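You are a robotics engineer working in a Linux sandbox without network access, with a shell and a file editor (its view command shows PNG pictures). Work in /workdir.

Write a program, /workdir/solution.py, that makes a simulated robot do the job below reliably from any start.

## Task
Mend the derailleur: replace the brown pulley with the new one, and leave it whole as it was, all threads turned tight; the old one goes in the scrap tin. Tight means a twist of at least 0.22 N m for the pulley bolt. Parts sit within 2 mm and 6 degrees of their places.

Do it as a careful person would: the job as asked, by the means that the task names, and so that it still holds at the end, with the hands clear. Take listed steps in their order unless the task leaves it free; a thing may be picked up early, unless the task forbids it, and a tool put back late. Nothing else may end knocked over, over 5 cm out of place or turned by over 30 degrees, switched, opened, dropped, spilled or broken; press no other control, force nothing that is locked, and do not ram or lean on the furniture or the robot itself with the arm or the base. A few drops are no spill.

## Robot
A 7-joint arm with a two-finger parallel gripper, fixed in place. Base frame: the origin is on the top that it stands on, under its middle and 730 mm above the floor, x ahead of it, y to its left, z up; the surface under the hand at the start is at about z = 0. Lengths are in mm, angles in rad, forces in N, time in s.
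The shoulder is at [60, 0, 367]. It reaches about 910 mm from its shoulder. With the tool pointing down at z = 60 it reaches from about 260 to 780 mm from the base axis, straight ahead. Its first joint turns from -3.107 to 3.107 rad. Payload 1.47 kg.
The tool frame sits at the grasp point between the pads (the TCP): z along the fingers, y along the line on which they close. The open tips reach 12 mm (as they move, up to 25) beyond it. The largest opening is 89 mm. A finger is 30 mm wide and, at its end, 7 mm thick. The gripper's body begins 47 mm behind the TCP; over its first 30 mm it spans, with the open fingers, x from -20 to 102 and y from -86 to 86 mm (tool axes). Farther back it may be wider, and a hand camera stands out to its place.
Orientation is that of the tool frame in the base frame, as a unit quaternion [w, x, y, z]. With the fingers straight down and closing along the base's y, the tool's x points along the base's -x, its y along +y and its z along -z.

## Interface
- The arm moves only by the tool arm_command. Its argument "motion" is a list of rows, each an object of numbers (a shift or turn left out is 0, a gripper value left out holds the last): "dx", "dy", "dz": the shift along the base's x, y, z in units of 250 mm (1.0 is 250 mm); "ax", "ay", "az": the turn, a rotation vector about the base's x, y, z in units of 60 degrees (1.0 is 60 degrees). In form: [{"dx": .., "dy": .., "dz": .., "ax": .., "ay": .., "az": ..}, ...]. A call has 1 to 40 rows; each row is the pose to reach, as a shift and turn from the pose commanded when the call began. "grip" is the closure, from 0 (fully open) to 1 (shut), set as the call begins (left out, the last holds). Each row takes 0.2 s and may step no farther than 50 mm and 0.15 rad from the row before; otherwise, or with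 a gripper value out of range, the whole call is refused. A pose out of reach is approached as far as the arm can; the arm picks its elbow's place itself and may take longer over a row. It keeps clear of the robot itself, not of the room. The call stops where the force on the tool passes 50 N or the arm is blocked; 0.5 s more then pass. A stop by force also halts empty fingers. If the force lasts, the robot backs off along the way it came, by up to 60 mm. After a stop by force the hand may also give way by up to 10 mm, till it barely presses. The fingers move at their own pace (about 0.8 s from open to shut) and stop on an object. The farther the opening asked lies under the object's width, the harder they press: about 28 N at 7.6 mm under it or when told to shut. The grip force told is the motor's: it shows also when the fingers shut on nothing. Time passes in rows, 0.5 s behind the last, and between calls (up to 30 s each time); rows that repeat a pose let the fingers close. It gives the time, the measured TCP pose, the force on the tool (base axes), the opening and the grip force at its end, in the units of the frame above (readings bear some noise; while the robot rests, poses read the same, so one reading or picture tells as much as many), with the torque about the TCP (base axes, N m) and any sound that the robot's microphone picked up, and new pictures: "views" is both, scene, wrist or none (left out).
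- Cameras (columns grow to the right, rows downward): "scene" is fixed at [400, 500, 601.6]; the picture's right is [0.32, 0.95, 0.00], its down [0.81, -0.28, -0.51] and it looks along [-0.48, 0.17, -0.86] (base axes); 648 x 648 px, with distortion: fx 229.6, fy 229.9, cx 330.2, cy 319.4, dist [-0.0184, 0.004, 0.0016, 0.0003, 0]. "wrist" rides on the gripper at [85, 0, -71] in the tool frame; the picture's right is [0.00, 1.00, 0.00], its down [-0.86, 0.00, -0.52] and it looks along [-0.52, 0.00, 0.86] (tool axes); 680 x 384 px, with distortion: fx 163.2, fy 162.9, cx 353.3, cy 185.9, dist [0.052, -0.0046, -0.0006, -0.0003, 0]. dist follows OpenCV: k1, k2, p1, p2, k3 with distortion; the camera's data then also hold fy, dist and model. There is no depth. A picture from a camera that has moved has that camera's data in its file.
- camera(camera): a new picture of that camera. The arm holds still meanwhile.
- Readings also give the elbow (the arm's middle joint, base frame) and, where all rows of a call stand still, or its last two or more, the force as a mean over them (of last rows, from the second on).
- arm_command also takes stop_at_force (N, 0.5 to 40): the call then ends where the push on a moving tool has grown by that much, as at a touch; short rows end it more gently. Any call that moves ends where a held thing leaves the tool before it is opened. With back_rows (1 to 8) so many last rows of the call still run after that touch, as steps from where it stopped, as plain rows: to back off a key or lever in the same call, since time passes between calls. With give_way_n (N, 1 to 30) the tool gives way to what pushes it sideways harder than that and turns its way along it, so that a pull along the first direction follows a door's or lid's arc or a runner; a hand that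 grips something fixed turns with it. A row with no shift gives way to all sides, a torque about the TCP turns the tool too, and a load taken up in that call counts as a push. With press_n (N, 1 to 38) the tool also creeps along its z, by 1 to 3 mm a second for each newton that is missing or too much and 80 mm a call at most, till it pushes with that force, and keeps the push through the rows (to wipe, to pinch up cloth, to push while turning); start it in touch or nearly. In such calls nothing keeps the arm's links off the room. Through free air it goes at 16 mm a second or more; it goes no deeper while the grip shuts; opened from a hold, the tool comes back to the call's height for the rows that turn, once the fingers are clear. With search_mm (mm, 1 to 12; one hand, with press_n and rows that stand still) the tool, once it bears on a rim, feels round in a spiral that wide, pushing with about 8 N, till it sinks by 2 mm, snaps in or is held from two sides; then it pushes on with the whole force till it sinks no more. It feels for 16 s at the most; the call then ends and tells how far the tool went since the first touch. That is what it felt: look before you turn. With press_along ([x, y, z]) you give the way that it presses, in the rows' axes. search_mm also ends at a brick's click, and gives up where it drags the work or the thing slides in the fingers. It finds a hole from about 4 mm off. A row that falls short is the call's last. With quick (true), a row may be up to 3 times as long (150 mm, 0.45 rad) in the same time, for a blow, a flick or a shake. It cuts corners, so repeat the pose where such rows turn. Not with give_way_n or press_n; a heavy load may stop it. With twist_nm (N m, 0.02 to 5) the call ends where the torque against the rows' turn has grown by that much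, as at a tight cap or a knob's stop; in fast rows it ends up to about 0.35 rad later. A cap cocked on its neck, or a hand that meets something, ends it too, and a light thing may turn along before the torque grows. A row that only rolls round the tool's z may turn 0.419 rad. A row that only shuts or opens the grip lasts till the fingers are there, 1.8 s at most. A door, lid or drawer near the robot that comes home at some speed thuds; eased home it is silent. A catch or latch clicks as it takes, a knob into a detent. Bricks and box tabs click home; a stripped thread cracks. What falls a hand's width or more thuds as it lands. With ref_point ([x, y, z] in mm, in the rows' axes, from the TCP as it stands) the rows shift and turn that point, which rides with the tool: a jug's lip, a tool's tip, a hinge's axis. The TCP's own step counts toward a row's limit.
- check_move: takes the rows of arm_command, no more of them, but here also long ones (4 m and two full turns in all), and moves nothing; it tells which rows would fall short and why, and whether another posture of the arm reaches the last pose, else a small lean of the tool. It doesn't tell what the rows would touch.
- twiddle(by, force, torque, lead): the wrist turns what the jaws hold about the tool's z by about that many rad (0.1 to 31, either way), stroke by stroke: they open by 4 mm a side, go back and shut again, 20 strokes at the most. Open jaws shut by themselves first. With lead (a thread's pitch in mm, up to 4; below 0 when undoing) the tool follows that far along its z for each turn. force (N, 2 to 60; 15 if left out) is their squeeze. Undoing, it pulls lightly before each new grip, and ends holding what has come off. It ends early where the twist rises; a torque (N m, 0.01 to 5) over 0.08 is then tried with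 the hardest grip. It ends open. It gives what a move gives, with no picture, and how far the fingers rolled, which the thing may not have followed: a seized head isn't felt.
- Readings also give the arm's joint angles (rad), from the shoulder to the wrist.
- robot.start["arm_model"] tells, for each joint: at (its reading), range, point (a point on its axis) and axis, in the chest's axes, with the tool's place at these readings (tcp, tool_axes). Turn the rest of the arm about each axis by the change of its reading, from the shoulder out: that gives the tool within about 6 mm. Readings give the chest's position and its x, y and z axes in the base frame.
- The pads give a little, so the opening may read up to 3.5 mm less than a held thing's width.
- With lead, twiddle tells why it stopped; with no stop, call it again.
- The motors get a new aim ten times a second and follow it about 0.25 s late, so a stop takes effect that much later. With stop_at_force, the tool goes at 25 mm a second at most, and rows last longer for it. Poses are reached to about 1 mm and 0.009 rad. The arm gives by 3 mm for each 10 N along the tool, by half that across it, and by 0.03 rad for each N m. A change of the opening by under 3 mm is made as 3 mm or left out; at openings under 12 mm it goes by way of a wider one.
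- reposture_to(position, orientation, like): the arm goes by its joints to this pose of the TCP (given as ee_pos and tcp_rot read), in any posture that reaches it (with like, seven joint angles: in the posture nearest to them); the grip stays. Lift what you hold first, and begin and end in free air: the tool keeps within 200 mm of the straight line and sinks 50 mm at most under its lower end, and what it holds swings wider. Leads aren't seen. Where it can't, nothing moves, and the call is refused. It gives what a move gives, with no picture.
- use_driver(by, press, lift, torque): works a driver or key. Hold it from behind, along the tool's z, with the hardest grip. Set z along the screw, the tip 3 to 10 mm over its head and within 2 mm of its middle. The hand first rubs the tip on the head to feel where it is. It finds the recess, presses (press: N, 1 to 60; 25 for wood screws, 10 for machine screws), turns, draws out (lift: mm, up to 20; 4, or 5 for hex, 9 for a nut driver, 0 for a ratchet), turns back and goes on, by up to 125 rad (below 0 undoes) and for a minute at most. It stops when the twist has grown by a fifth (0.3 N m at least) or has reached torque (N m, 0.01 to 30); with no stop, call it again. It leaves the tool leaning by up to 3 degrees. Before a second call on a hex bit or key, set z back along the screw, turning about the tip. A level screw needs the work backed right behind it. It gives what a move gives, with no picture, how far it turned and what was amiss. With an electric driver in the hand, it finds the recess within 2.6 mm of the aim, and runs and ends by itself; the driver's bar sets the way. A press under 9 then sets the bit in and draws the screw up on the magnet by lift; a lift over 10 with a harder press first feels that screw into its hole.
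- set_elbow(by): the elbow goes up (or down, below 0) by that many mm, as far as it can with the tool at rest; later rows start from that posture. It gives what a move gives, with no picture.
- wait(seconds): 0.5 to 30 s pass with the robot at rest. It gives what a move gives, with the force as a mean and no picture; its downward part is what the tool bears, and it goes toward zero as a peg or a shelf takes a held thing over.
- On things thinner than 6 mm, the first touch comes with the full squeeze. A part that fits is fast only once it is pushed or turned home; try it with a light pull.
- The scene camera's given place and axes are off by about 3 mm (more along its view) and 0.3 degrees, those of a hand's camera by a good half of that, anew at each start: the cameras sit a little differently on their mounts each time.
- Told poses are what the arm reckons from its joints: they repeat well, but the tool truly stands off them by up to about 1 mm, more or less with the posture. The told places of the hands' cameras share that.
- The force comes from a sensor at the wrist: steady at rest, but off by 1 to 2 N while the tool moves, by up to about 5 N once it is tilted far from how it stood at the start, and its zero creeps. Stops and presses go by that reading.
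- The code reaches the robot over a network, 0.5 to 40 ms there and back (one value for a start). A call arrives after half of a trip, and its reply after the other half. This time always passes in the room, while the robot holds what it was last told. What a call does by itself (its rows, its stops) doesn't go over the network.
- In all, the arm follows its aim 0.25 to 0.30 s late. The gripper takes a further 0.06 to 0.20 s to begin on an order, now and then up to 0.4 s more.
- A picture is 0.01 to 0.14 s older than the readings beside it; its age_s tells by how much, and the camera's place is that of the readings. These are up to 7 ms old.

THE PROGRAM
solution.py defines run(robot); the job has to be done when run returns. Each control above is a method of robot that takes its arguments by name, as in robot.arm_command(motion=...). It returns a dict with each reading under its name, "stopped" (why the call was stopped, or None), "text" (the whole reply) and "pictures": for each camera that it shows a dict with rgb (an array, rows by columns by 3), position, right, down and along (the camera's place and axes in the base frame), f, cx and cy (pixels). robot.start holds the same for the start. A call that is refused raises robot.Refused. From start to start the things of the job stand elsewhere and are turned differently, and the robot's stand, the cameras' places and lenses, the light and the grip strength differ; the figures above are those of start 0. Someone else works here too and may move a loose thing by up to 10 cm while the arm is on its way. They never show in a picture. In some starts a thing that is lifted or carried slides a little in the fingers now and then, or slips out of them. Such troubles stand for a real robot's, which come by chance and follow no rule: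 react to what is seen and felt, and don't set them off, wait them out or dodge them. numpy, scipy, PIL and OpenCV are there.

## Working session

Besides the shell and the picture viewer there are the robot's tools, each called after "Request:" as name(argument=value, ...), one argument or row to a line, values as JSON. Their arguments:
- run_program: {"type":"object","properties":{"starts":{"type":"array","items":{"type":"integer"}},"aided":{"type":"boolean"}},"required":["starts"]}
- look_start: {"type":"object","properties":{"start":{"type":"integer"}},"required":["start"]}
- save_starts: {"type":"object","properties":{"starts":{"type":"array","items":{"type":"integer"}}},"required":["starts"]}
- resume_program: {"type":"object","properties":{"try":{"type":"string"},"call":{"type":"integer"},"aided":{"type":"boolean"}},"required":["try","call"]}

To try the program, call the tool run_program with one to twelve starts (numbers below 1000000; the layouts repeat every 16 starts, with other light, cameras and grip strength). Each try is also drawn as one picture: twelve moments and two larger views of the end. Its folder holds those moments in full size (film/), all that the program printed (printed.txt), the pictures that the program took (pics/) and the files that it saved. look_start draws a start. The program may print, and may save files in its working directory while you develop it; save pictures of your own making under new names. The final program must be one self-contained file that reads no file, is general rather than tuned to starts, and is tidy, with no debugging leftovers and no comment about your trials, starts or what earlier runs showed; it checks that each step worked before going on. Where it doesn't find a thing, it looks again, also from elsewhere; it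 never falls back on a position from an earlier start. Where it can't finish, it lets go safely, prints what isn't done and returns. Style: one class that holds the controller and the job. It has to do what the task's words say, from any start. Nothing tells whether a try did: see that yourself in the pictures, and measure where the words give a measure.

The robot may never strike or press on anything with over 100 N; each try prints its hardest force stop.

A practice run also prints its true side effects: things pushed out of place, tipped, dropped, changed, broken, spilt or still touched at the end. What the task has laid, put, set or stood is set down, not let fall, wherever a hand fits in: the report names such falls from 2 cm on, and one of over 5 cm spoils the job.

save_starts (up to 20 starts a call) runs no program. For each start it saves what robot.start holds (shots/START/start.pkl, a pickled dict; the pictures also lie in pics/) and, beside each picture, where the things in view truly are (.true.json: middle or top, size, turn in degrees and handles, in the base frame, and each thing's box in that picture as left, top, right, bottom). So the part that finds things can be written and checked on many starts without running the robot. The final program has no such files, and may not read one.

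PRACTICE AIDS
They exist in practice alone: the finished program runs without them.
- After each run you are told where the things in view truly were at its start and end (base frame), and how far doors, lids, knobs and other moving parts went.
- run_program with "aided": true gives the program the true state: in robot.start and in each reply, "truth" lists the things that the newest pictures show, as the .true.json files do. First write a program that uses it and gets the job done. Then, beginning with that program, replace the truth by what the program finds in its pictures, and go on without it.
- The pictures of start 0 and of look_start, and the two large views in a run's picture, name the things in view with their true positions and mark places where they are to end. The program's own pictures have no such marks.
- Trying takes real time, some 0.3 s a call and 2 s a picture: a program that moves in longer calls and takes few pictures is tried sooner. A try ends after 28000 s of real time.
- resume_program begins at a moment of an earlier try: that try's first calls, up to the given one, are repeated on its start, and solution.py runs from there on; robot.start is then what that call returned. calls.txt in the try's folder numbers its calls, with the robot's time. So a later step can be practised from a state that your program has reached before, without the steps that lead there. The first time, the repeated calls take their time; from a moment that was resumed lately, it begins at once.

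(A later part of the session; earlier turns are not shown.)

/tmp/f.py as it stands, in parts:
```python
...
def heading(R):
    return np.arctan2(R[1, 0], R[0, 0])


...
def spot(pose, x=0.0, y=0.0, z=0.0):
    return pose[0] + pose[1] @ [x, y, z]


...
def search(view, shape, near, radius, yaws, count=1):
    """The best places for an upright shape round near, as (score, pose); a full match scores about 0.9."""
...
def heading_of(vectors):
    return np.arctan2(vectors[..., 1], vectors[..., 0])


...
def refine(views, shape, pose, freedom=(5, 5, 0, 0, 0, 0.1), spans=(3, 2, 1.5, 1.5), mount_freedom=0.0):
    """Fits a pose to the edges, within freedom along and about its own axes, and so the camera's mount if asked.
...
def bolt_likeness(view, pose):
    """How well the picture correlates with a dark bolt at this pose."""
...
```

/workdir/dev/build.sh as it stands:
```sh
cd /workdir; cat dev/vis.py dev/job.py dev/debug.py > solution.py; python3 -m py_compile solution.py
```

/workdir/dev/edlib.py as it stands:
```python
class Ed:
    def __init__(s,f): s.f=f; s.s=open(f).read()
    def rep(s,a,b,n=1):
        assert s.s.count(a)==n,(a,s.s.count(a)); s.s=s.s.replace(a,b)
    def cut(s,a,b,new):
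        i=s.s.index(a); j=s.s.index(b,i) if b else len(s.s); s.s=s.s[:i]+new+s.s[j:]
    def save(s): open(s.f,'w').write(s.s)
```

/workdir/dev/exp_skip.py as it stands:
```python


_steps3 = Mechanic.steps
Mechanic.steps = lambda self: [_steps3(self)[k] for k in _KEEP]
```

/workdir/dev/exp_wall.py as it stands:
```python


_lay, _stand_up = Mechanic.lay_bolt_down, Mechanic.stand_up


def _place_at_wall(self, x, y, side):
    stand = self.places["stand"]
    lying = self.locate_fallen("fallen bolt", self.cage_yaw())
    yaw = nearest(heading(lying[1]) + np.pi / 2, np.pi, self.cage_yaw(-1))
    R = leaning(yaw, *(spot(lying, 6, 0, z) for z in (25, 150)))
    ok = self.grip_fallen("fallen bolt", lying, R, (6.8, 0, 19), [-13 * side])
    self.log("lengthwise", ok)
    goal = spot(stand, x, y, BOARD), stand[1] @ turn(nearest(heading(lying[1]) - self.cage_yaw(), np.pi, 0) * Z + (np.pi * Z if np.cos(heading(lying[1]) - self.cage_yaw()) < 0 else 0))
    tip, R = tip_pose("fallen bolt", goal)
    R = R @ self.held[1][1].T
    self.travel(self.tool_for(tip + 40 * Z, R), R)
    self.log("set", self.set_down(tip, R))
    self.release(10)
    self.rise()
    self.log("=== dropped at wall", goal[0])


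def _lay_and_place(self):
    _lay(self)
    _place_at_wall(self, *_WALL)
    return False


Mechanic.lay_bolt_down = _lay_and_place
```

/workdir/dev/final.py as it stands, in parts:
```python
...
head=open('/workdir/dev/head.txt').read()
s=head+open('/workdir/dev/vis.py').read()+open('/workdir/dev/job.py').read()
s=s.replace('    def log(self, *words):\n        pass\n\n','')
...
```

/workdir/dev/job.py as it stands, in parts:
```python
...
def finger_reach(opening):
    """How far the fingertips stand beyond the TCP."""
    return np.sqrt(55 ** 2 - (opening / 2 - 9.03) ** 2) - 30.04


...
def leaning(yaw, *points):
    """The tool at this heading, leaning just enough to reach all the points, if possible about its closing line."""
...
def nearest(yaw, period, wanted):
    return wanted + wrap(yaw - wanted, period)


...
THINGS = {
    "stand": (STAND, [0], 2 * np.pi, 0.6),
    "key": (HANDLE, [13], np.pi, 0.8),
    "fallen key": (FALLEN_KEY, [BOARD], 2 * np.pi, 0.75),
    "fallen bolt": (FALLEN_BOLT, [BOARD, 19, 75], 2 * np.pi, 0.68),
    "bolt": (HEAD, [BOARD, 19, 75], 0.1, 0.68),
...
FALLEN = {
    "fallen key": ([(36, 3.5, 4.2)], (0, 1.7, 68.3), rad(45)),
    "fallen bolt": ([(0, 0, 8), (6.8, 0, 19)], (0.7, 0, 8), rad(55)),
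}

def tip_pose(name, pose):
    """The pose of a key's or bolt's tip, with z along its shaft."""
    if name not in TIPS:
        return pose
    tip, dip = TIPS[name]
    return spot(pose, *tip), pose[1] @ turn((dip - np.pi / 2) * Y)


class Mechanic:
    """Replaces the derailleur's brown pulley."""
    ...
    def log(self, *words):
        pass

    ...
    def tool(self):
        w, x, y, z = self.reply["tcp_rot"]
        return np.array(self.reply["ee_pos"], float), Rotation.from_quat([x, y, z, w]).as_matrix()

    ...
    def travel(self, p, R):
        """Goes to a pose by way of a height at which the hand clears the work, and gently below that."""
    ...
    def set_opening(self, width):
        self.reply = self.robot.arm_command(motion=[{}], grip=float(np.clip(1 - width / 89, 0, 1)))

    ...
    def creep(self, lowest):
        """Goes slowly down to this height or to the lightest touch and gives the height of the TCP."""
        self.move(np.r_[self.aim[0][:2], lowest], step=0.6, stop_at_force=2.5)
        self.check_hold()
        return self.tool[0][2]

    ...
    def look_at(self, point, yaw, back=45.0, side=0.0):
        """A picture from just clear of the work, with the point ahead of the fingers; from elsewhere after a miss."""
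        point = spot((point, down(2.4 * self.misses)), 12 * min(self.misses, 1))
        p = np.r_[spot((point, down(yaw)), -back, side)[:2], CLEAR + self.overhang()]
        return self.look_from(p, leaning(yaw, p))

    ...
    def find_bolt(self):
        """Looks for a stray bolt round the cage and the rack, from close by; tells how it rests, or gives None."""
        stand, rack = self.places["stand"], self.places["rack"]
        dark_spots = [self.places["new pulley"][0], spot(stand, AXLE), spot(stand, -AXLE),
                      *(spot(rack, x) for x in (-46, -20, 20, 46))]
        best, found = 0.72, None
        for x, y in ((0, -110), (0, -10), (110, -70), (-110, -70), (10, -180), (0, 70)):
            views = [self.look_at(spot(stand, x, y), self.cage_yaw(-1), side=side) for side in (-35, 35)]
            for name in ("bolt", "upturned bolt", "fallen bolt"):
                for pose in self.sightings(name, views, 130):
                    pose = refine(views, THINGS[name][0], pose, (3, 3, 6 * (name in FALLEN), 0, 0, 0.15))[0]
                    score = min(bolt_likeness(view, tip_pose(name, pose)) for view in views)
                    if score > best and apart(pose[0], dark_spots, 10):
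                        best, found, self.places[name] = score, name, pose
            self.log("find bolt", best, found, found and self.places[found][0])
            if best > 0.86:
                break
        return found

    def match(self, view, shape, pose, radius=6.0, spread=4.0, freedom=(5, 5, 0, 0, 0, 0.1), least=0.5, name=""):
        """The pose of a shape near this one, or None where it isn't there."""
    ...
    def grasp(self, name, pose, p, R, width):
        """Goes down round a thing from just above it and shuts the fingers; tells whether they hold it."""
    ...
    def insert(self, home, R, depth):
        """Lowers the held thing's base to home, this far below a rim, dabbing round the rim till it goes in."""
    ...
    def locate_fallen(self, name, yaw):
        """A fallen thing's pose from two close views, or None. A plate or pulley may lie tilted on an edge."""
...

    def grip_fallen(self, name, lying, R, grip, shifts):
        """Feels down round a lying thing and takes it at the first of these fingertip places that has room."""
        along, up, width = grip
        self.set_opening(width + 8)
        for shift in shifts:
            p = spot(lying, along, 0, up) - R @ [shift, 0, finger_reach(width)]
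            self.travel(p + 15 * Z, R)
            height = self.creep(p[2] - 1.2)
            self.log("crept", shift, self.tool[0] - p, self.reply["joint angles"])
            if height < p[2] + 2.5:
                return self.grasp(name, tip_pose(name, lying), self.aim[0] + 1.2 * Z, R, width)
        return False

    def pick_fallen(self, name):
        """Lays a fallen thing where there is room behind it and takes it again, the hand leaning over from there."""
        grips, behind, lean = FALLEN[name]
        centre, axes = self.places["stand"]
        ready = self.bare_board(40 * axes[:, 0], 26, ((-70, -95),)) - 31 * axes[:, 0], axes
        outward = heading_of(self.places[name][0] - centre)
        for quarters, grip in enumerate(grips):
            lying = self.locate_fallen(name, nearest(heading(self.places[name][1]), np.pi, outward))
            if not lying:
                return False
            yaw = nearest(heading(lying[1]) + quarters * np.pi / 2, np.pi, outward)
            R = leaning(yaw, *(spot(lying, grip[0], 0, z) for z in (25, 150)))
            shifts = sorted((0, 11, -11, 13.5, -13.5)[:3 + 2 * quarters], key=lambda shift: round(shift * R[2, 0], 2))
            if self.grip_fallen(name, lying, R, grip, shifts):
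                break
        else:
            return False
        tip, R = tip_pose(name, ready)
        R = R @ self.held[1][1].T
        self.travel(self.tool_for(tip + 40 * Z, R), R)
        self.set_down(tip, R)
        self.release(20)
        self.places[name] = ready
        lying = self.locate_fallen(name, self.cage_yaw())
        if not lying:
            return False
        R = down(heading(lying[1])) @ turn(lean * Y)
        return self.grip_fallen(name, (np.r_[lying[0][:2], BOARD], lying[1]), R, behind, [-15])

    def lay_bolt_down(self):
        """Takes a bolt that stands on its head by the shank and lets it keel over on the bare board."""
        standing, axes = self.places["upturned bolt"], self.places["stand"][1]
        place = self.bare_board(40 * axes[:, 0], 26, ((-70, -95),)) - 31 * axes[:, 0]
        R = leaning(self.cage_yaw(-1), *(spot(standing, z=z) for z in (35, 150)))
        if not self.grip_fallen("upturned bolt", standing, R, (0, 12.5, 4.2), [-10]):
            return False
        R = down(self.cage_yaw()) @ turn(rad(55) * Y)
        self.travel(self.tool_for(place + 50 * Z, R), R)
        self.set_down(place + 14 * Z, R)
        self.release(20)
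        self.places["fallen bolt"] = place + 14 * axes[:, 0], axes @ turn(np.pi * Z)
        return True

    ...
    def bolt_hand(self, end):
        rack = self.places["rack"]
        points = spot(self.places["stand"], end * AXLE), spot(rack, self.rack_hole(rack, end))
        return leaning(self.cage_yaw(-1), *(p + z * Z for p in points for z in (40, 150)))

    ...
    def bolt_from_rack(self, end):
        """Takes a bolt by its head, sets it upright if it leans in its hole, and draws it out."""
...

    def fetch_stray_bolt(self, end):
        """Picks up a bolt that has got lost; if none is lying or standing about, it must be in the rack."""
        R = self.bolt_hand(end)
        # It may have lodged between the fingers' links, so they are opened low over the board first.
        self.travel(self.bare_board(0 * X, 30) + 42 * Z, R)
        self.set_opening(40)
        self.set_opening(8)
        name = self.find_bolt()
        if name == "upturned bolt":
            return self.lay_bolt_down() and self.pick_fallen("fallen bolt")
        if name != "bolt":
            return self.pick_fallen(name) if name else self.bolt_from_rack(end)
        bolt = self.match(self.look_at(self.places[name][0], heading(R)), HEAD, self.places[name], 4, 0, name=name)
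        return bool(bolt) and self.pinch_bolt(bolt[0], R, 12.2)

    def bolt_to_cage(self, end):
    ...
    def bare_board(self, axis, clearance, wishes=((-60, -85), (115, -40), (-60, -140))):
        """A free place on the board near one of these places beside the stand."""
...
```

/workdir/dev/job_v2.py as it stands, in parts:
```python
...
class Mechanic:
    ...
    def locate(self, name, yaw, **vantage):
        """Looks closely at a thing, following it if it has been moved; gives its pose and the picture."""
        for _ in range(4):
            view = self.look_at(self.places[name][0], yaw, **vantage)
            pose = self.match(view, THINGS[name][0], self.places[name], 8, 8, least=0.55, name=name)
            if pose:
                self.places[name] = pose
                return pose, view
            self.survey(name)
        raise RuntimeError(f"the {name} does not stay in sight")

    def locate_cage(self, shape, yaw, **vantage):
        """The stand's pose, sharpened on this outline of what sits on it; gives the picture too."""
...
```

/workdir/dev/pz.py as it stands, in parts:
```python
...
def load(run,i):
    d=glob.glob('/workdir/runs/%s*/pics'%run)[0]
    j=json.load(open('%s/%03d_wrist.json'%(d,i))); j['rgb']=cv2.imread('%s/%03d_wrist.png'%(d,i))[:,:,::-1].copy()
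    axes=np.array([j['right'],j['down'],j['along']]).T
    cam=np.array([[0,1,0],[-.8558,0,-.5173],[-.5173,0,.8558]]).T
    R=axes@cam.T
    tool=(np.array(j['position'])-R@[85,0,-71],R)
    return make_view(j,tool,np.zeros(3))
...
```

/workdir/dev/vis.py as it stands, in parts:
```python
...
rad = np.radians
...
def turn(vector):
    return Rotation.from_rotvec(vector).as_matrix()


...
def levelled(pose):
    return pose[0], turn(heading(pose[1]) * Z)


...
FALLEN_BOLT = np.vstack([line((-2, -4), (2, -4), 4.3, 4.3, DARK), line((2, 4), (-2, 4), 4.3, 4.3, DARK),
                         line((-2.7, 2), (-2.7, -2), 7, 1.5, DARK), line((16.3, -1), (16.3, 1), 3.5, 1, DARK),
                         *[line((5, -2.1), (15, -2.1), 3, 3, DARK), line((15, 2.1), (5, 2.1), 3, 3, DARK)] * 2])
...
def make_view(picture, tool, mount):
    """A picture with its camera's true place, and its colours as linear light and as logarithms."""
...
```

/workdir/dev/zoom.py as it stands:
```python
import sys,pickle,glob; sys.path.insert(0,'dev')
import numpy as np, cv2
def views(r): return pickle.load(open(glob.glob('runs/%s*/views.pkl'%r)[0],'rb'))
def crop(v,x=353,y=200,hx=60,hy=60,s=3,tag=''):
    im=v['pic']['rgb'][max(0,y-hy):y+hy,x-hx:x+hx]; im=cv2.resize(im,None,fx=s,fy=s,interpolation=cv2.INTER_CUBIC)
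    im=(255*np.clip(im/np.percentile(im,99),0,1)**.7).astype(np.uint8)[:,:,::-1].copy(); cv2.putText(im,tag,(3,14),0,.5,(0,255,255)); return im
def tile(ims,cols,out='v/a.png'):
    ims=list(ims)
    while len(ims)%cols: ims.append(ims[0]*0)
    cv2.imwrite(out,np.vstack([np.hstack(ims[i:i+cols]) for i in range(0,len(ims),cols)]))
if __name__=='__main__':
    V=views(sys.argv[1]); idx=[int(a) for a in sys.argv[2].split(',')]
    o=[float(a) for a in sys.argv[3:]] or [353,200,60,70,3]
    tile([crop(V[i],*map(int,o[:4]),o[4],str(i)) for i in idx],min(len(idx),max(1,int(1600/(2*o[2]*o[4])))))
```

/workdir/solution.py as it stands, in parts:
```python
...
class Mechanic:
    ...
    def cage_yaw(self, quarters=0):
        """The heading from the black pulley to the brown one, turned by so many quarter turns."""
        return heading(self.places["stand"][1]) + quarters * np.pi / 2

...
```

```bash
cd /workdir; python3 - <<'E'
import sys; sys.path.insert(0,'dev')
from edlib import Ed
e=Ed('dev/job.py')
e.cut('    def grip_fallen','        tip, R = tip_pose(name, ready)','''    def finger_room(self, lying, R, grip, shift):
        """How far the open fingertips would keep from the cage and from the walls round a lying thing, up to 3 mm."""
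        along, _, width = grip
        corners = [spot((spot(lying, along), R), x - shift, side * (width / 2 + y))
                   for x in (-15, 0, 15) for y in (4, 11) for side in (-1, 1)]
        room = 3.0
        for owner, low, high, top in OBSTACLES:
            own = ((corners - self.places[owner][0]) @ self.places[owner][1])[:, :2]
            if top > lying[0][2] + 5:
                room = min(room, np.maximum(low - own, own - high).max(1).min())
        return room

    def grip_fallen(self, name, lying, R, grip, shift):
        """Feels down round a lying thing and takes it, this far off the middle of the fingertips."""
        along, up, width = grip
        p = spot(lying, along, 0, up) - R @ [shift, 0, finger_reach(width)]
        self.set_opening(width + 8)
        self.travel(p + 15 * Z, R)
        height = self.creep(p[2] - 1.2)
        self.log("crept", width, shift, self.tool[0] - p, self.reply["joint angles"])
        return height < p[2] + 2.5 and self.grasp(name, tip_pose(name, lying), self.aim[0] + 1.2 * Z, R, width)

    def pick_fallen(self, name):
        """Lays a fallen thing where there is room behind it and takes it again, the hand leaning over from there."""
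        grips, behind, lean = FALLEN[name]
        centre, axes = self.places["stand"]
        ready = self.bare_board(40 * axes[:, 0], 26, ((-70, -95),)) - 31 * axes[:, 0], axes
        outward = heading_of(self.places[name][0] - centre)
        lying = self.locate_fallen(name, nearest(heading(self.places[name][1]), np.pi, outward))
        if not lying:
            return False
        ways = []
        for quarters, grip in enumerate(grips):
            yaw = nearest(heading(lying[1]) + quarters * np.pi / 2, np.pi, outward)
            R = leaning(yaw, *(spot(lying, grip[0], 0, z) for z in (25, 150)))
            shifts = sorted((0, 11, -11, 13.5, -13.5), key=lambda shift: round(shift * R[2, 0], 2))
            ways += [(R, grip, shift) for shift in sorted(shifts, key=lambda shift: abs(shift) > 11)]
        ways.sort(key=lambda way: -self.finger_room(lying, *way))
        self.log("ways", *[(w[1][2], w[2], round(self.finger_room(lying, *w), 1)) for w in ways[:5]])
        if not any(self.grip_fallen(name, lying, *way) for way in ways[:3]):
            return False
''')
e.rep("R, behind, [-15])","R, behind, -15)")
e.rep("(0, 12.5, 4.2), [-10])","(0, 12.5, 4.2), -10)")
e.rep('''

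def tip_pose''','''
# What is in the fingers' way: in whose frame, from which corner to which, and how high.
OBSTACLES = (("stand", (-115, -40), (65, 75), 19), ("stand", (-58, -24), (58, 24), 75),
             ("rack", (-40, -14), (40, 14), 19))


def tip_pose''')
e.rep('''        best, found = 0.72, None''','''        best, found = 0.66, None''')
e.rep('''                    pose = refine(views, THINGS[name][0], pose, (3, 3, 6 * (name in FALLEN), 0, 0, 0.15))[0]
                    score = min(bolt_likeness(view, tip_pose(name, pose)) for view in views)
''','''                    level = pose[0][2]
                    pose = refine(views, THINGS[name][0], pose, (3, 3, 6 * (name in FALLEN), 0, 0, 0.15))[0]
                    score = min(bolt_likeness(view, tip_pose(name, pose)) for view in views)
                    score -= 0.02 * abs(pose[0][2] - level)
''')
e.cut('    def fetch_stray_bolt','        bolt = self.match(self.look_at(self.places[name][0]','''    def fetch_stray_bolt(self, end):
        """Picks up a bolt that has got lost, from the rack if it fell in there, else from wherever it rests."""
        R = self.bolt_hand(end)
        # It may have lodged between the fingers' links, so they are opened low over the board first.
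        self.travel(self.bare_board(0 * X, 30) + 42 * Z, R)
        self.set_opening(40)
        self.set_opening(8)
        if self.bolt_from_rack(end):
            return True
        name = self.find_bolt()
        if name == "upturned bolt":
            return self.lay_bolt_down() and self.pick_fallen("fallen bolt")
        if name != "bolt":
            return bool(name) and self.pick_fallen(name)
''')
e.save()
E
sed -i 's/\[-13 \* side\]/-13 * side/' dev/exp_wall.py
sh dev/build.sh; cat dev/exp_skip.py dev/exp_wall.py >> solution.py; echo "_KEEP=[0,4]; _WALL=(8,-120.8,-1)" >> solution.py; python3 dev/final.py /tmp/f.py
```

```text
unused in search {'score'}
1283 lines
```

Request:
resume_program(
  try="042_start92",
  call=108,
)

```text
start 92: the program ran to its end; ended at 412 s after 71 calls; force stops 0; side effects: none; picture: runs/046_start92/film.png
truly, at the start (base frame, mm): black pulley middle [268.0, 524.0, 68.0], turned 135.0 degrees; new pulley middle [194.0, 739.0, 23.0], turned 135.0 degrees; cage plate middle [244.0, 548.0, 77.0], turned 135.0 degrees; pulley bolt middle [268.0, 524.0, 70.0], turned 135.0 degrees; pulley bolt middle [220.0, 572.0, 70.0], turned 135.0 degrees; brown pulley middle [220.0, 572.0, 68.0], turned 135.0 degrees; scrap tin top [456.0, 449.0, 13.0], turned 135.0 degrees; derailleur leaflet middle [132.0, 258.0, 133.0], turned 141.0 degrees
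truly, at the end (base frame, mm): black pulley middle [268.0, 524.0, 68.0], turned 135.0 degrees; new pulley middle [194.0, 739.0, 23.0], turned 135.0 degrees; cage plate middle [244.0, 548.0, 77.0], turned 135.0 degrees; pulley bolt middle [384.0, 545.0, 12.0], turned -165.0 degrees; brown pulley middle [220.0, 572.0, 68.0], turned 134.0 degrees; scrap tin top [456.0, 449.0, 13.0], turned 135.0 degrees; repair board middle [272.0, 577.0, 22.0], turned 135.0 degrees; clamped derailleur middle [249.0, 518.0, 38.0], turned 135.0 degrees; scrap tin middle [456.0, 449.0, 21.0], turned 135.0 degrees; tee handle hex key middle [81.0, 668.0, 58.0], turned 135.0 degrees; derailleur leaflet middle [132.0, 258.0, 133.0], turned 141.0 degrees
      ~~~~~~~~~~~~~~~~~~^^
  File "solution.py", line 1430, in _lay_and_place
    _place_at_wall(self, *_WALL)
    ~~~~~~~~~~~~~~^^^^^^^^^^^^^^
  File "solution.py", line 1420, in _place_at_wall
    R = R @ self.held[1][1].T
            ~~~~~~~~~^^^
TypeError: 'NoneType' object is not subscriptable
```

```bash
cd /workdir; sed -n '/STEP 4/,$p' runs/046_start92/log.txt | cut -c1-150 | grep -v "match stand\|match rack\|survey\|hold\|bare\|STOP" | head -60
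```

```text
18/5 === STEP 4 bolt_to_rack [1.00] t 315.50
22/7 match cage 0.91 [244.4 547.7] [-0.79 0.10] 0.10
22/7 match head 0.41 [220.5 571.8] [-0.09 -0.11] -0.00
24/8 match cage 0.91 [244.4 547.8] [-0.80 0.19] 0.16
24/8 match head 0.45 [220.6 571.6] [-0.34 -0.07] 0.00
33/10 match bolt 0.88 [318.5 676.0] [-2.33 -2.81] -0.00
38/10 grasp bolt [0.01 -0.13 -0.26] 0.00 [0.00 0.10 0.20] 22.60
44/12 find bolt 0.95 upturned bolt [294.7 635.8 9.00]
50/13 crept 4.20 -10 [0.04 0.23 -0.72] [1.32 1.18 -0.19 1.04 0.22 0.94 0.33]
52/13 grasp upturned bolt [0.07 0.31 0.12] 4.10 [-0.10 0.20 0.20] 25.60
64/15 match fallen bolt 0.98 [375.5 552.3] [3.11 0.82] -4.09
64/15 fallen [375.3 552.5 9.90] -46.60 [-1.27 -1.70 0.01]
68/15 crept 19 13 [-0.08 0.02 -0.76] [0.99 0.95 0.07 1.50 -0.08 0.70 0.33]
70/15 grasp fallen bolt [0.40 2.40 4.40] 4.80 [-1.00 0.30 6.10] 26.40
71/15 lengthwise False
Traceback (most recent call last):
  File "solution.py", line 1395, in run
    _run(_Spy(robot))
    ~~~~^^^^^^^^^^^^^
  File "solution.py", line 1307, in run
    Mechanic(robot).work()
    ~~~~~~~~~~~~~~~~~~~~^^
  File "solution.py", line 1296, in work
    self.insist(*steps[0][1:])
    ~~~~~~~~~~~^^^^^^^^^^^^^^^
  File "solution.py", line 1242, in insist
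    if step(*arguments):
       ~~~~^^^^^^^^^^^^
  File "solution.py", line 1380, in call
    done = step(*arguments)
  File "solution.py", line 1029, in bolt_to_rack
    if "too hard" in (self.spin_bolt(end, -1) or ""):
                      ~~~~~~~~~~~~~~^^^^^^^^^
  File "solution.py", line 996, in spin_bolt
    self.insist(self.bolt_to_cage, end)
    ~~~~~~~~~~~^^^^^^^^^^^^^^^^^^^^^^^^
  File "solution.py", line 1242, in insist
    if step(*arguments):
       ~~~~^^^^^^^^^^^^
  File "solution.py", line 1084, in bolt_to_cage
    if not (self.fetch_stray_bolt(end) if astray else self.bolt_from_rack(end)):
            ~~~~~~~~~~~~~~~~~~~~~^^^^^
  File "solution.py", line 1069, in fetch_stray_bolt
    return self.lay_bolt_down() and self.pick_fallen("fallen bolt")
           ~~~~~~~~~~~~~~~~~~^^
  File "solution.py", line 1430, in _lay_and_place
    _place_at_wall(self, *_WALL)
    ~~~~~~~~~~~~~~^^^^^^^^^^^^^^
  File "solution.py", line 1420, in _place_at_wall
    R = R @ self.held[1][1].T
            ~~~~~~~~~^^^
TypeError: 'NoneType' object is not subscriptable
```

```bash
cd /workdir; python3 - <<'E'
import sys; sys.path.insert(0,'dev')
from edlib import Ed
e=Ed('dev/exp_wall.py')
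e.cut('    lying = self.locate_fallen','    goal = spot','''    for _ in range(4):
        lying = self.locate_fallen("fallen bolt", self.cage_yaw())
        self.places["fallen bolt"] = lying
        yaw = nearest(heading(lying[1]) + np.pi / 2, np.pi, self.cage_yaw(-1))
        R = leaning(yaw, *(spot(lying, 6, 0, z) for z in (25, 150)))
        ok = self.grip_fallen("fallen bolt", lying, R, (6.8, 0, 19), -11 * side)
        self.log("lengthwise", ok)
        if ok:
            break
''')
e.save()
E
sh dev/build.sh; cat dev/exp_skip.py dev/exp_wall.py >> solution.py; echo "_KEEP=[0,4]; _WALL=(8,-120.5,-1)" >> solution.py; python3 -m py_compile solution.py; ls runs | tail -3
```

```text
044_start92
045_start92
046_start92
```

Request:
resume_program(
  try="042_start92",
  call=108,
)

```text
start 92: the program ran to its end; ended at 1378 s after 563 calls; force stops 0; side effects: none; picture: runs/047_start92/film.png
truly, at the start (base frame, mm): black pulley middle [268.0, 524.0, 68.0], turned 135.0 degrees; new pulley middle [194.0, 739.0, 23.0], turned 135.0 degrees; cage plate middle [244.0, 548.0, 77.0], turned 135.0 degrees; pulley bolt middle [268.0, 524.0, 70.0], turned 135.0 degrees; pulley bolt middle [220.0, 572.0, 70.0], turned 135.0 degrees; brown pulley middle [220.0, 572.0, 68.0], turned 135.0 degrees; scrap tin top [456.0, 449.0, 13.0], turned 135.0 degrees; derailleur leaflet middle [132.0, 258.0, 133.0], turned 141.0 degrees
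truly, at the end (base frame, mm): black pulley middle [268.0, 525.0, 68.0], turned 125.0 degrees; new pulley middle [194.0, 739.0, 23.0], turned 135.0 degrees; cage plate middle [243.0, 548.0, 78.0], turned 137.0 degrees; pulley bolt middle [268.0, 525.0, 71.0], turned -170.0 degrees; pulley bolt middle [333.0, 704.0, 12.0], turned 135.0 degrees; brown pulley middle [220.0, 573.0, 68.0], turned 120.0 degrees; scrap tin top [456.0, 449.0, 13.0], turned 135.0 degrees; repair board middle [272.0, 577.0, 22.0], turned 135.0 degrees; clamped derailleur middle [249.0, 519.0, 38.0], turned 135.0 degrees; tee handle hex key middle [81.0, 667.0, 58.0], turned 135.0 degrees; scrap tin middle [456.0, 449.0, 21.0], turned 135.0 degrees
Trying again: the fallen bolt slipped out of the fingers
Trying again: the bolt slipped out of the fingers
The pulley is replaced and both bolts are tight.
```

```bash
cd /workdir; d=$(ls -d runs/* | tail -1); echo $d; sed -n '/lengthwise/,$p' $d/log.txt | cut -c1-150 | grep -v "match stand\|match rack\|survey\|hold\|bare\|STOP" | head -50
```

```text
runs/047_start92
70/15 lengthwise True
75/15 set 1.04
78/15 === dropped at wall [323.0 639.2 9.00]
78/15 RETRY bolt_to_cage
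80/16 match cage 0.90 [244.3 547.7] [-1.09 -0.33] 0.08
80/16 match head 0.50 [220.1 571.6] [0.11 0.26] -0.00
89/18 match bolt 0.85 [318.0 677.4] [-1.43 -3.77] -0.00
94/18 grasp bolt [0.24 0.08 -0.46] 0.00 [-0.10 0.10 0.00] 22.70
100/20 find bolt 0.86 fallen bolt [324.0 639.7 10.1]
106/23 match fallen bolt 0.98 [324.5 639.1] [0.79 -0.24] -2.66
106/23 fallen [327.5 637.9 15.5] -37.89 [-8.26 -10.1 -0.03]
106/23 ways [8.00 0.00 3.00] [8.00 11.0 3.00] [8.00 -11.0 3.00] [8.00 13.5 3.00] [8.00 -13.5 3.00]
110/23 crept 8 0 [-0.35 0.19 3.03] [1.26 1.20 -0.15 0.99 0.17 0.96 1.76]
115/23 crept 8 11 [-0.16 0.04 2.93] [1.26 1.22 -0.14 0.96 0.17 0.97 1.78]
120/23 crept 8 -11 [0.07 0.25 2.83] [1.24 1.19 -0.14 1.02 0.16 0.94 1.75]
120/23 RETRY bolt_to_cage
123/24 match cage 0.91 [244.1 547.8] [-0.94 -0.21] 0.03
123/24 match head 0.42 [220.6 571.4] [-0.77 -0.07] 0.00
132/26 match bolt 0.92 [316.1 677.5] [0.19 -2.41] 0.00
137/26 grasp bolt [-0.34 -0.33 -0.16] 0.00 [-0.10 0.30 0.40] 22.50
143/28 find bolt 0.77 fallen bolt [323.9 640.0 8.44]
147/30 find bolt 0.77 fallen bolt [323.9 640.0 8.44]
151/32 find bolt 0.77 fallen bolt [323.9 640.0 8.44]
155/34 find bolt 0.77 fallen bolt [323.9 640.0 8.44]
159/36 find bolt 0.90 fallen bolt [323.3 639.2 9.27]
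165/39 match fallen bolt 0.99 [324.2 639.4] [0.55 0.69] -3.99
165/39 fallen [328.3 637.3 15.9] -40.54 [-8.55 -9.23 -0.05]
165/39 ways [8.00 0.00 3.00] [8.00 11.0 3.00] [8.00 -11.0 3.00] [8.00 13.5 3.00] [8.00 -13.5 3.00]
169/39 crept 8 0 [0.53 -0.20 2.61] [1.24 1.20 -0.13 0.99 0.15 0.96 1.82]
174/39 crept 8 11 [-0.31 0.15 2.51] [1.25 1.22 -0.13 0.96 0.14 0.97 1.84]
179/39 crept 8 -11 [0.08 0.45 2.61] [1.23 1.18 -0.12 1.03 0.14 0.94 1.80]
179/39 RETRY bolt_to_cage
182/40 match cage 0.90 [243.9 547.7] [-0.83 -0.17] -0.07
182/40 match head 0.44 [220.1 571.5] [-0.42 0.06] 0.00
191/42 match bolt 0.84 [318.1 675.9] [-2.56 -2.99] -0.00
196/42 grasp bolt [0.16 0.16 -0.56] 0.00 [0.10 0.40 0.10] 22.70
202/44 find bolt 0.83 fallen bolt [323.8 640.0 9.85]
206/46 find bolt 0.83 fallen bolt [323.8 640.0 9.85]
210/48 find bolt 0.83 fallen bolt [323.8 640.0 9.85]
214/50 find bolt 0.83 fallen bolt [323.8 640.0 9.85]
218/52 find bolt 0.89 fallen bolt [322.8 638.9 8.30]
224/55 match fallen bolt 0.97 [323.0 639.6] [-0.25 0.62] -2.36
224/55 fallen [324.1 639.3 10.2] -43.85 [1.67 1.92 0.00]
224/55 ways [19.0 13.5 2.30] [19.0 11.0 -0.00] [19.0 -11.0 -7.00] [19.0 -13.5 -8.80] [19.0 0.00 -10.3]
228/55 crept 19 13.50 [-0.14 0.55 -1.24] [1.10 1.15 0.12 1.11 -0.14 0.89 0.44]
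230/55 grasp fallen bolt [0.00 0.30 0.17] 19.20 [0.10 0.30 0.30] 27.90
232/55 SLIP the fallen bolt slipped out of the fingers [335.4 609.4 139.0]
235/57 match cage 0.91 [244.1 547.6] [-0.83 -0.32] -0.16
235/57 match head 0.47 [220.2 571.5] [-0.25 -0.01] -0.00
244/59 match bolt 0.89 [317.2 678.1] [-0.50 -3.78] -0.00
```

```bash
cd /workdir; sed -n '/^232\/55/,$p' runs/047_start92/log.txt | cut -c1-130 | grep -v "match stand\|match rack\|match cage\|survey\|hold\|bare\|STOP" | awk '/find bolt/{l=$0;n=1;next} n{print l;n=0} {print}' | head -90
```

```text
232/55 SLIP the fallen bolt slipped out of the fingers [335.4 609.4 139.0]
235/57 match head 0.47 [220.2 571.5] [-0.25 -0.01] -0.00
244/59 match bolt 0.89 [317.2 678.1] [-0.50 -3.78] -0.00
249/59 grasp bolt [0.32 0.35 0.34] 0.00 [-0.20 0.50 0.10] 22.90
255/61 find bolt 0.96 upturned bolt [288.8 618.6 9.00]
261/62 crept 4.20 -10 [0.09 0.35 -1.32] [1.12 1.09 0.14 1.19 -0.17 0.87 0.51]
263/62 grasp upturned bolt [0.60 0.21 0.12] 4.10 [-0.10 0.40 0.20] 25.30
275/64 match fallen bolt 0.97 [374.6 550.9] [4.08 -0.29] -1.98
275/64 fallen [374.4 551.0 9.87] -45.80 [-3.82 -3.82 0.00]
279/64 crept 19 11 [-0.11 -0.07 -0.63] [0.72 1.01 0.41 1.49 -0.52 0.76 0.57]
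281/64 grasp fallen bolt [-0.08 -0.16 -0.22] 19.20 [-0.10 0.10 0.30] 28.20
281/64 lengthwise True
286/64 set 0.97
289/64 === dropped at wall [322.6 639.0 9.00]
289/64 RETRY bolt_to_cage
291/65 match head 0.52 [220.8 571.6] [-0.80 -0.18] 0.00
300/67 match bolt 0.92 [317.5 676.3] [-1.90 -2.50] -0.00
305/67 grasp bolt [-0.27 -0.13 0.34] 0.00 [-0.20 0.40 0.10] 22.40
327/77 find bolt 0.91 fallen bolt [322.3 639.2 8.96]
333/80 match fallen bolt 0.99 [323.1 639.4] [0.49 0.61] -6.05
333/80 fallen [328.9 636.5 18.9] -43.88 [-11.1 -11.2 -0.03]
333/80 ways [8.00 0.00 3.00] [8.00 11.0 3.00] [8.00 -11.0 3.00] [8.00 13.5 3.00] [8.00 -13.5 3.00]
337/80 crept 8 0 [-0.54 0.21 -0.57] [0.86 1.30 0.63 0.97 -0.70 1.06 -0.93]
339/80 grasp fallen bolt [-0.30 -0.10 -0.40] 0.00 [0.00 0.30 0.20] 23.00
345/80 crept 8 11 [0.63 0.04 -0.37] [0.84 1.27 0.60 1.00 -0.68 1.04 -0.94]
347/80 grasp fallen bolt [0.35 0.02 -0.75] 0.00 [0.10 0.30 0.30] 23.40
353/80 crept 8 -11 [0.19 0.59 -0.67] [0.89 1.32 0.62 0.92 -0.69 1.08 -0.93]
355/80 grasp fallen bolt [-0.44 0.22 0.15] 0.00 [0.00 0.30 0.20] 22.30
356/80 RETRY bolt_to_cage
359/81 match head 0.48 [220.4 571.5] [-0.27 0.23] -0.00
368/83 match bolt 0.88 [318.4 677.1] [-1.73 -3.95] -0.00
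373/83 grasp bolt [-0.28 0.05 0.04] 0.00 [-0.10 0.20 0.20] 22.60
395/93 find bolt 0.90 fallen bolt [321.5 639.1 7.98]
401/96 match fallen bolt 0.94 [324.7 641.4] [0.88 3.82] 2.55
401/96 fallen [322.4 641.8 14.4] -36.41 [-0.59 -1.11 0.00]
401/96 ways [8.00 0.00 3.00] [8.00 11.0 3.00] [8.00 -11.0 3.00] [8.00 13.5 3.00] [8.00 -13.5 3.00]
405/96 crept 8 0 [-0.31 -0.00 4.04] [1.06 1.22 0.23 0.97 -0.26 0.98 1.92]
410/96 crept 8 11 [-0.36 0.27 3.84] [1.09 1.24 0.21 0.94 -0.23 0.99 1.93]
415/96 crept 8 -11 [-0.36 -0.47 4.04] [1.06 1.20 0.19 1.00 -0.21 0.96 1.89]
415/96 RETRY bolt_to_cage
418/97 match head 0.45 [219.8 572.4] [0.56 -0.28] -0.00
427/99 match bolt 0.85 [314.6 675.3] [-0.16 0.01] 0.00
432/99 grasp bolt [0.04 0.40 0.44] 0.00 [-0.10 0.30 0.10] 22.60
454/109 find bolt 0.88 fallen bolt [322.1 639.0 8.55]
460/112 match fallen bolt 0.93 [325.2 641.9] [0.35 4.18] 4.22
460/112 fallen [322.0 638.7 7.70] -44.58 [-2.47 0.41 -0.03]
460/112 ways [19.0 13.5 3.00] [19.0 11.0 2.70] [19.0 -13.5 -6.70] [8.00 -13.5 -8.20] [8.00 -11.0 -8.20]
464/112 crept 19 13.50 [0.45 0.31 1.24] [0.95 1.19 0.39 1.11 -0.46 0.93 0.59]
466/112 grasp fallen bolt [0.20 -0.10 0.20] 19.20 [-0.10 0.20 0.40] 27.60
478/114 match fallen bolt 0.98 [379.5 543.0] [0.83 1.79] 2.30
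478/114 fallen [379.4 543.1 8.95] 136.93 [2.03 2.18 0.00]
482/114 crept 8 -15 [0.11 -0.27 0.13] [0.06 1.55 1.04 1.38 -0.26 0.84 -1.74]
484/114 grasp fallen bolt [0.30 -0.30 -0.50] 8.00 [-0.30 0.20 0.20] 27.70
487/114 joints [1.17 1.01 0.49 1.19 -0.76 1.42 -0.57]
489/114 dab fallen bolt [0.17 0.27 -1.88] [-0.30 0.40 1.40]
493/114 RETRY bolt_to_rack
498/116 match head 0.92 [219.0 571.8] [0.18 0.52] -0.00
503/116 grasp bolt [-0.12 -0.09 0.07] 8.00 [-0.60 0.40 0.30] 27.60
504/116 twiddle 1258.50 it has come off its thread and is still held 36.40 [0.18 0.31 43.0] 8.00 -13.27
509/116 SLIP the bolt slipped out of the fingers [311.7 672.2 77.5]
515/119 match head 0.49 [220.2 571.8] [-0.57 0.05] -0.00
517/120 match head 0.58 [219.5 572.7] [0.31 -0.17] -0.00
526/122 match bolt 0.79 [315.5 677.3] [0.27 -1.91] -0.00
531/122 grasp bolt [-0.34 0.17 -0.16] 8.00 [-0.40 0.20 0.40] 28.50
537/123 inspect [0.17 0.18 0.33 0.41 0.39 0.37 0.25] 0.41 [0.50 0.36 -4.56]
539/123 dab bolt [0.70 0.28 1.60] [-0.20 0.50 1.00]
541/123 RETRY bolt_to_rack
546/125 match head 0.90 [217.8 571.0] [0.26 -1.29] 0.00
551/125 grasp bolt [0.03 -0.20 1.07] 8.00 [-0.50 0.30 2.20] 28.20
552/125 twiddle 1354.10 it has come off its thread and is still held 37.40 [0.63 0.10 46.5] 8.00 -6.81
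558/126 inspect [-0.09 -0.12 0.09 0.16 0.12 0.12 0.17] 0.22 [0.94 0.08 -7.71]
560/126 dab bolt [-0.12 -0.38 2.97] [-0.10 0.40 0.50]
```

```bash
cd /workdir; sed -n '/^503\/116/,$p' runs/047_start92/log.txt | cut -c1-150 | grep "hold\|STOP\|SOUND"; python3 - <<'E'
import sys; sys.path.insert(0,'dev')
from zoom import *
V=views('047_start92')
print(len(V))
tile([crop(V[i],353,185,70,85,2.4,str(i)) for i in (117,118,120,122,123,124,125,126)],4)
E
```

```text
503/116    hold bolt [0.21 0.05 36.4] [-0.04 0.11 0.09]
504/116    hold bolt [0.38 -0.01 38.1] [-0.08 0.08 -0.00]
509/116    STOP arm_command stopped in row 2: the held thing left the tool [311.7 672.2 77.5] [-0.10 0.00 0.00] 0.00
531/122    hold bolt [-1.20 0.28 37.1] [0.14 -6.03 0.34]
539/123    STOP arm_command stopped in row 26: the force on the tool changed by as much as was ask [218.2 570.6 103.0] [-0.20 0.50 1.00] 8.00
551/125    hold bolt [0.09 -0.09 37.4] [-0.11 -0.04 -0.01]
552/125    hold bolt [0.18 -0.05 38.3] [-0.34 -0.12 0.00]
560/126    STOP arm_command stopped in row 23: the force on the tool changed by as much as was ask [311.3 672.3 50.0] [-0.10 0.40 0.50] 8.00
127
```

View /workdir/v/a.png

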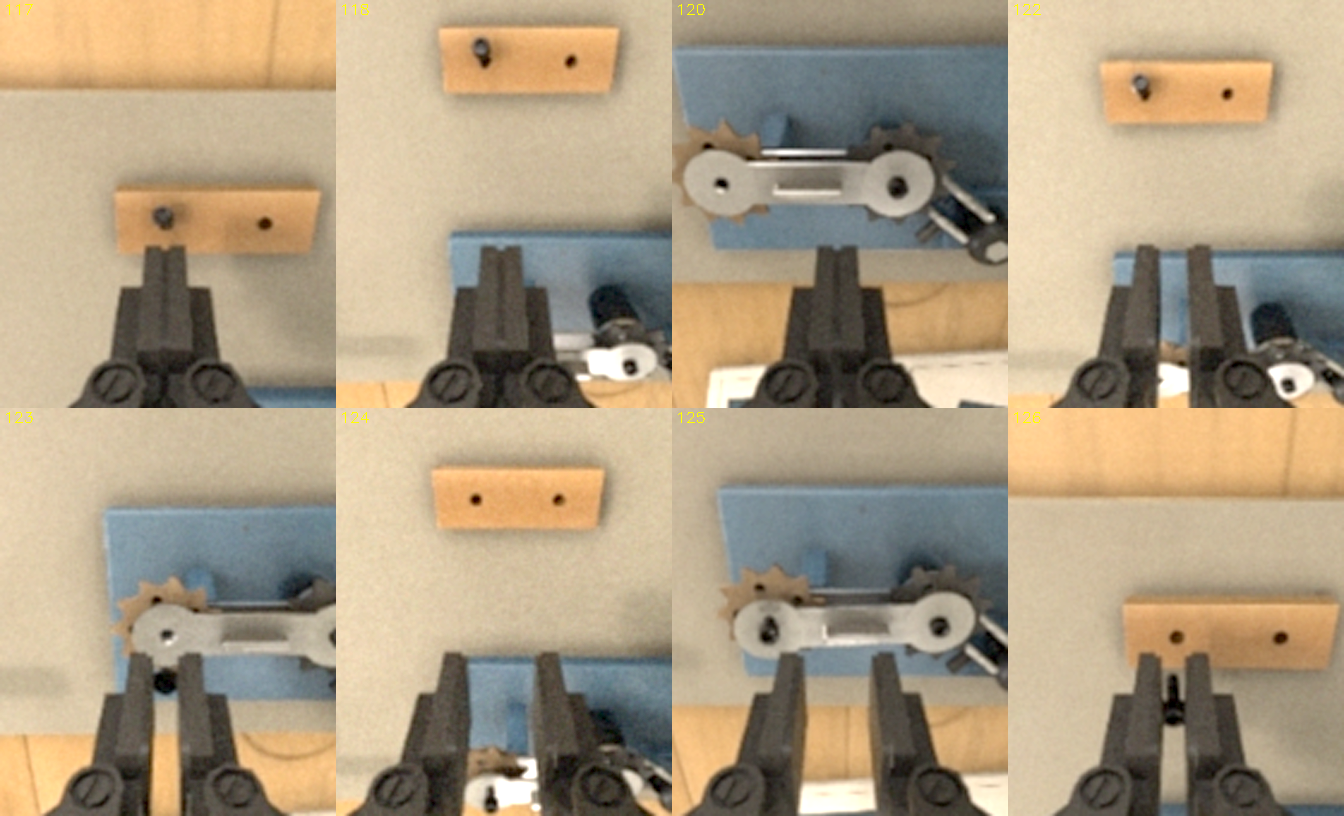

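```bash
cd /workdir; python3 - <<'E'
import glob,re,collections
S=collections.defaultdict(list)
for f in sorted(glob.glob('runs/03[4-9]_*/log.txt')+glob.glob('runs/04[0-7]_*/log.txt')):
    L=open(f).read().split('\n'); step=''
    for i,l in enumerate(L):
        m=re.search(r'=== STEP \d+ (\w+)',l)
        if m: step=m[1]
        m=re.search(r' inspect \[.*?\] (\S+) \[(.*)\]',l)
        if m: S[step].append((float(m[1]),f.split('/')[1][:3]+'_'+f.split('start')[1][:2],float(m[2].split()[2])))
for k,v in S.items():
    v.sort(); print(k,len(v),v[:7], 'slid:',[x for x in v if x[2]<-.1][:6])
E
grep -n "def inspect(" -A 16 dev/job.py; grep -n "def bolt_to_rack" -A 36 dev/job.py | grep -v "self.log"
```

```text
x 1 [(0.9, '035_62', 0.0)] slid: []
bolt_to_rack 27 [(0.22, '047_92', -7.71), (0.41, '047_92', -4.56), (0.68, '044_92', 0.0), (0.82, '045_92', 0.0), (0.9, '043_92', 0.0), (0.92, '037_78', 0.0), (0.92, '037_79', 0.0)] slid: [(0.22, '047_92', -7.71), (0.41, '047_92', -4.56), (0.98, '037_73', -1.88)]
plate_aside 11 [(0.78, '037_79', -0.0), (0.79, '037_82', -0.0), (0.89, '037_73', -0.0), (0.89, '037_81', -0.0), (0.89, '037_84', -0.0), (0.9, '037_76', -0.0), (0.9, '037_77', -0.0)] slid: []
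fit_new_pulley 12 [(0.26, '041_72', -0.0), (0.77, '037_73', -0.0), (0.78, '037_81', -0.0), (0.79, '037_77', -0.0), (0.79, '037_80', -0.0), (0.8, '037_74', -0.0), (0.81, '037_72', -0.0)] slid: []
plate_on 11 [(0.58, '037_82', 0.0), (0.61, '037_74', 0.0), (0.61, '037_77', 0.0), (0.61, '037_84', 0.0), (0.62, '037_81', 0.0), (0.63, '037_73', 0.0), (0.63, '037_78', 0.0)] slid: []
bolt_to_cage 20 [(0.88, '037_76', 0.0), (0.88, '037_77', 0.0), (0.91, '037_73', 0.0), (0.91, '037_80', 0.0), (0.91, '037_82', 0.0), (0.92, '037_76', 0.0), (0.92, '037_77', 0.0)] slid: []
357:    def inspect(self, view, shape, spread=0.0):
358-        """Corrects where the held part sits in the fingers. Far off along the line of sight means slid down."""
359-        p, R = self.held_pose(view["tool"])
360-        own = reframe(view, (p, R))
361-        yaws = rad(np.arange(-spread, spread + 0.1, 2))
362-        slides = np.arange(0, 10, 1.5)
363-        scores = np.array([search(own, shape, -slide * Z, 0.4, yaws)[0][0] for slide in slides])
364-        slid = scores[2:].max() > scores[:2].max() + 0.05
365-        score, pose = search(own, shape, -Z * slid * slides[np.argmax(scores)], 0.9, yaws)[0]
366-        shift, spin = refine([own], shape, pose, (0.4, 0.4, 2 * slid, 0, 0, rad(spread)))[0]
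367-        self.log("inspect", scores, score, shift)
368-        if score > 0.5:
369-            self.note_hold(self.held[0], (p + R @ shift, R @ spin), view["tool"], self.held[2])
370-
371-    def grasp(self, name, pose, p, R, width):
372-        """Goes down round a thing from just above it and shuts the fingers; tells whether they hold it."""
373-        if not self.move(p, R, step=12, stop_at_force=8):
714:    def bolt_to_rack(self, end):
715-        R = self.bolt_hand(end)
716-        rack, _ = self.locate("rack", heading(R))
717-        if not self.held:
718-            if "too hard" in (self.spin_bolt(end, -1) or ""):
719-                self.insist(self.loosen, end)
720-                self.insist(self.return_key)
721-            if not self.held or not self.draw_bolt():
722-                return False
723-            self.rise()
724-            self.call("set_elbow", by=200)
725-        hole = self.rack_hole(rack, end)
726-        view = self.look_from(self.tool_for(spot(rack, hole, 0, 19 + 14), R), R)
727-        self.inspect(view, HELD_BOLT)
728-        rack = self.match(view, np.vstack([RACK] + [circle(hole, 3, 19, 19, DARK)] * 3), rack, 3, 2, name="rack again")
729-        if not rack or not self.insert(spot(rack, hole, 0, BOARD), R, 10):
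730-            return False
731-        self.release()
732-        self.racked.add(end)
733-        return True
734-
735-    def bolt_from_rack(self, end):
736-        """Takes a bolt by its head, sets it upright if it leans in its hole, and draws it out."""
737-        R = self.bolt_hand(end)
738-        rack, view = self.locate("rack", heading(R))
739-        base = spot(rack, self.rack_hole(rack, end), 0, BOARD)
740-        bolt = self.match(view, HEAD, (base, rack[1]), 3, 0, (1, 1, 0, 0, 0, 0), name="bolt")
741-        if not bolt or not self.pinch_bolt(bolt[0], R, 12.2):
742-            return False
743-        if norm(bolt[0] - base) > 1:
744-            self.move(self.aim[0] + base - bolt[0])
745-        return self.draw_bolt()
746-
747-    def fetch_stray_bolt(self, end):
748-        """Picks up a bolt that has got lost, from the rack if it fell in there, else from wherever it rests."""
749-        R = self.bolt_hand(end)
750-        # It may have lodged between the fingers' links, so they are opened low over the board first.
```

```bash
cd /workdir; cat > dev/t26.py <<'E'
import sys,re; sys.path.insert(0,'dev')
exec(open('dev/vis.py').read()+open('dev/job.py').read())
from zoom import views as load
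m=Mechanic.__new__(Mechanic); m.misses=0
for run in ('047_start92','045_start92'):
    V=load(run); L=open('runs/%s/log.txt'%run).read().split('\n')
    for i,l in enumerate(L):
        g=re.match(r'\d+/(\d+) match fallen bolt \S+ \[(\S+) (\S+)\]',l)
        if not g: continue
        k=int(g[1]); yaw=float(re.search(r'\] (\S+) \[',L[i+1])[1])
        vs=[make_view(V[j]['pic'],V[j]['tool'],V[j]['mount']) for j in (k-1,k)]
        pose=(np.array([float(g[2]),float(g[3]),9.]),turn(rad(yaw)*Z))
        out=[]
        for fr in ((8,8,10,.02,.25,.1),(8,8,1,.02,.1,.1),(8,8,.3,0,0,.1)):
            for sp in ((5,5,3,2,1.5,1.5),(2,1.5,1.5))[:1+(fr[2]<1)]:
                q=refine(vs,FALLEN_BOLT,pose,fr,sp)[0]
                out.append('%s %4.0f l%.2f'%(q[0].round(1),np.degrees(heading(q[1])),np.mean([bolt_likeness(v,tip_pose('fallen bolt',levelled(q))) for v in vs])))
        print(run[:3],k,' | '.join(out))
E
python3 dev/t26.py
```

```text
047 15 [375.7 552.7   9.9]  -43 l0.93 | [375.8 552.6   9.4]  -42 l0.93 | [375.9 552.5   9.1]  -45 l0.93 | [375.9 552.5   9.1]  -43 l0.94
047 23 [327.3 638.1  15.3]  -37 l0.78 | [324.1 639.1   9. ]  -43 l0.77 | [324.  639.2   9. ]  -42 l0.77 | [324.1 639.2   9. ]  -42 l0.77
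047 39 [328.2 637.4  15.8]  -40 l0.77 | [324.2 639.3   9.1]  -44 l0.71 | [324.1 639.3   9. ]  -44 l0.71 | [324.1 639.4   9. ]  -44 l0.71
047 55 [324.1 639.3  10.2]  -44 l0.75 | [324.  639.2   9.5]  -43 l0.74 | [323.7 639.3   9.1]  -43 l0.73 | [323.7 639.3   9.1]  -42 l0.73
047 64 [374.3 551.    9.8]  -46 l0.95 | [374.4 550.8   9.5]  -46 l0.95 | [374.5 550.7   9.1]  -46 l0.94 | [374.5 550.7   9.1]  -46 l0.94
047 80 [329.  636.4  18.9]  -44 l0.69 | [323.3 639.2   9. ]  -46 l0.65 | [323.2 639.3   9.1]  -46 l0.64 | [323.2 639.3   9.1]  -46 l0.64
047 96 [322.5 641.8  14.7]  -36 l0.76 | [322.3 639.1   8.5]  -47 l0.69 | [322.2 639.2   8.9]  -47 l0.69 | [323.8 640.9   9.2]  -39 l0.75
047 112 [322.1 638.8   7.6]  -46 l0.63 | [321.9 639.1   8.4]  -46 l0.64 | [321.9 639.2   8.9]  -46 l0.65 | [324.5 641.8   9.2]  -44 l0.65
047 114 [379.4 543.    9. ]  137 l0.94 | [379.5 542.9   9.1]  137 l0.94 | [379.6 542.8   9. ]  137 l0.94 | [379.6 542.8   9. ]  137 l0.94
045 14 [375.2 551.7  10.6]  -44 l0.92 | [375.5 551.5   9.6]  -46 l0.92 | [375.6 551.4   9.1]  -46 l0.92 | [375.6 551.5   9.1]  -46 l0.91
045 31 [284.2 572.1   8. ]  -37 l0.82 | [283.7 572.6   8.7]  -37 l0.82 | [283.4 572.8   9. ]  -37 l0.81 | [283.4 572.8   9. ]  -37 l0.80
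045 33 [283.7 572.1   8. ]  -37 l0.81 | [283.2 572.4   8.6]  -37 l0.81 | [283.  572.4   9. ]  -37 l0.81 | [283.  572.4   9. ]  -37 l0.81
045 35 [380.7 543.7   9.1]  134 l0.93 | [381.1 543.3   9.3]  134 l0.93 | [381.  543.3   9. ]  134 l0.93 | [381.  543.3   9. ]  134 l0.93
```

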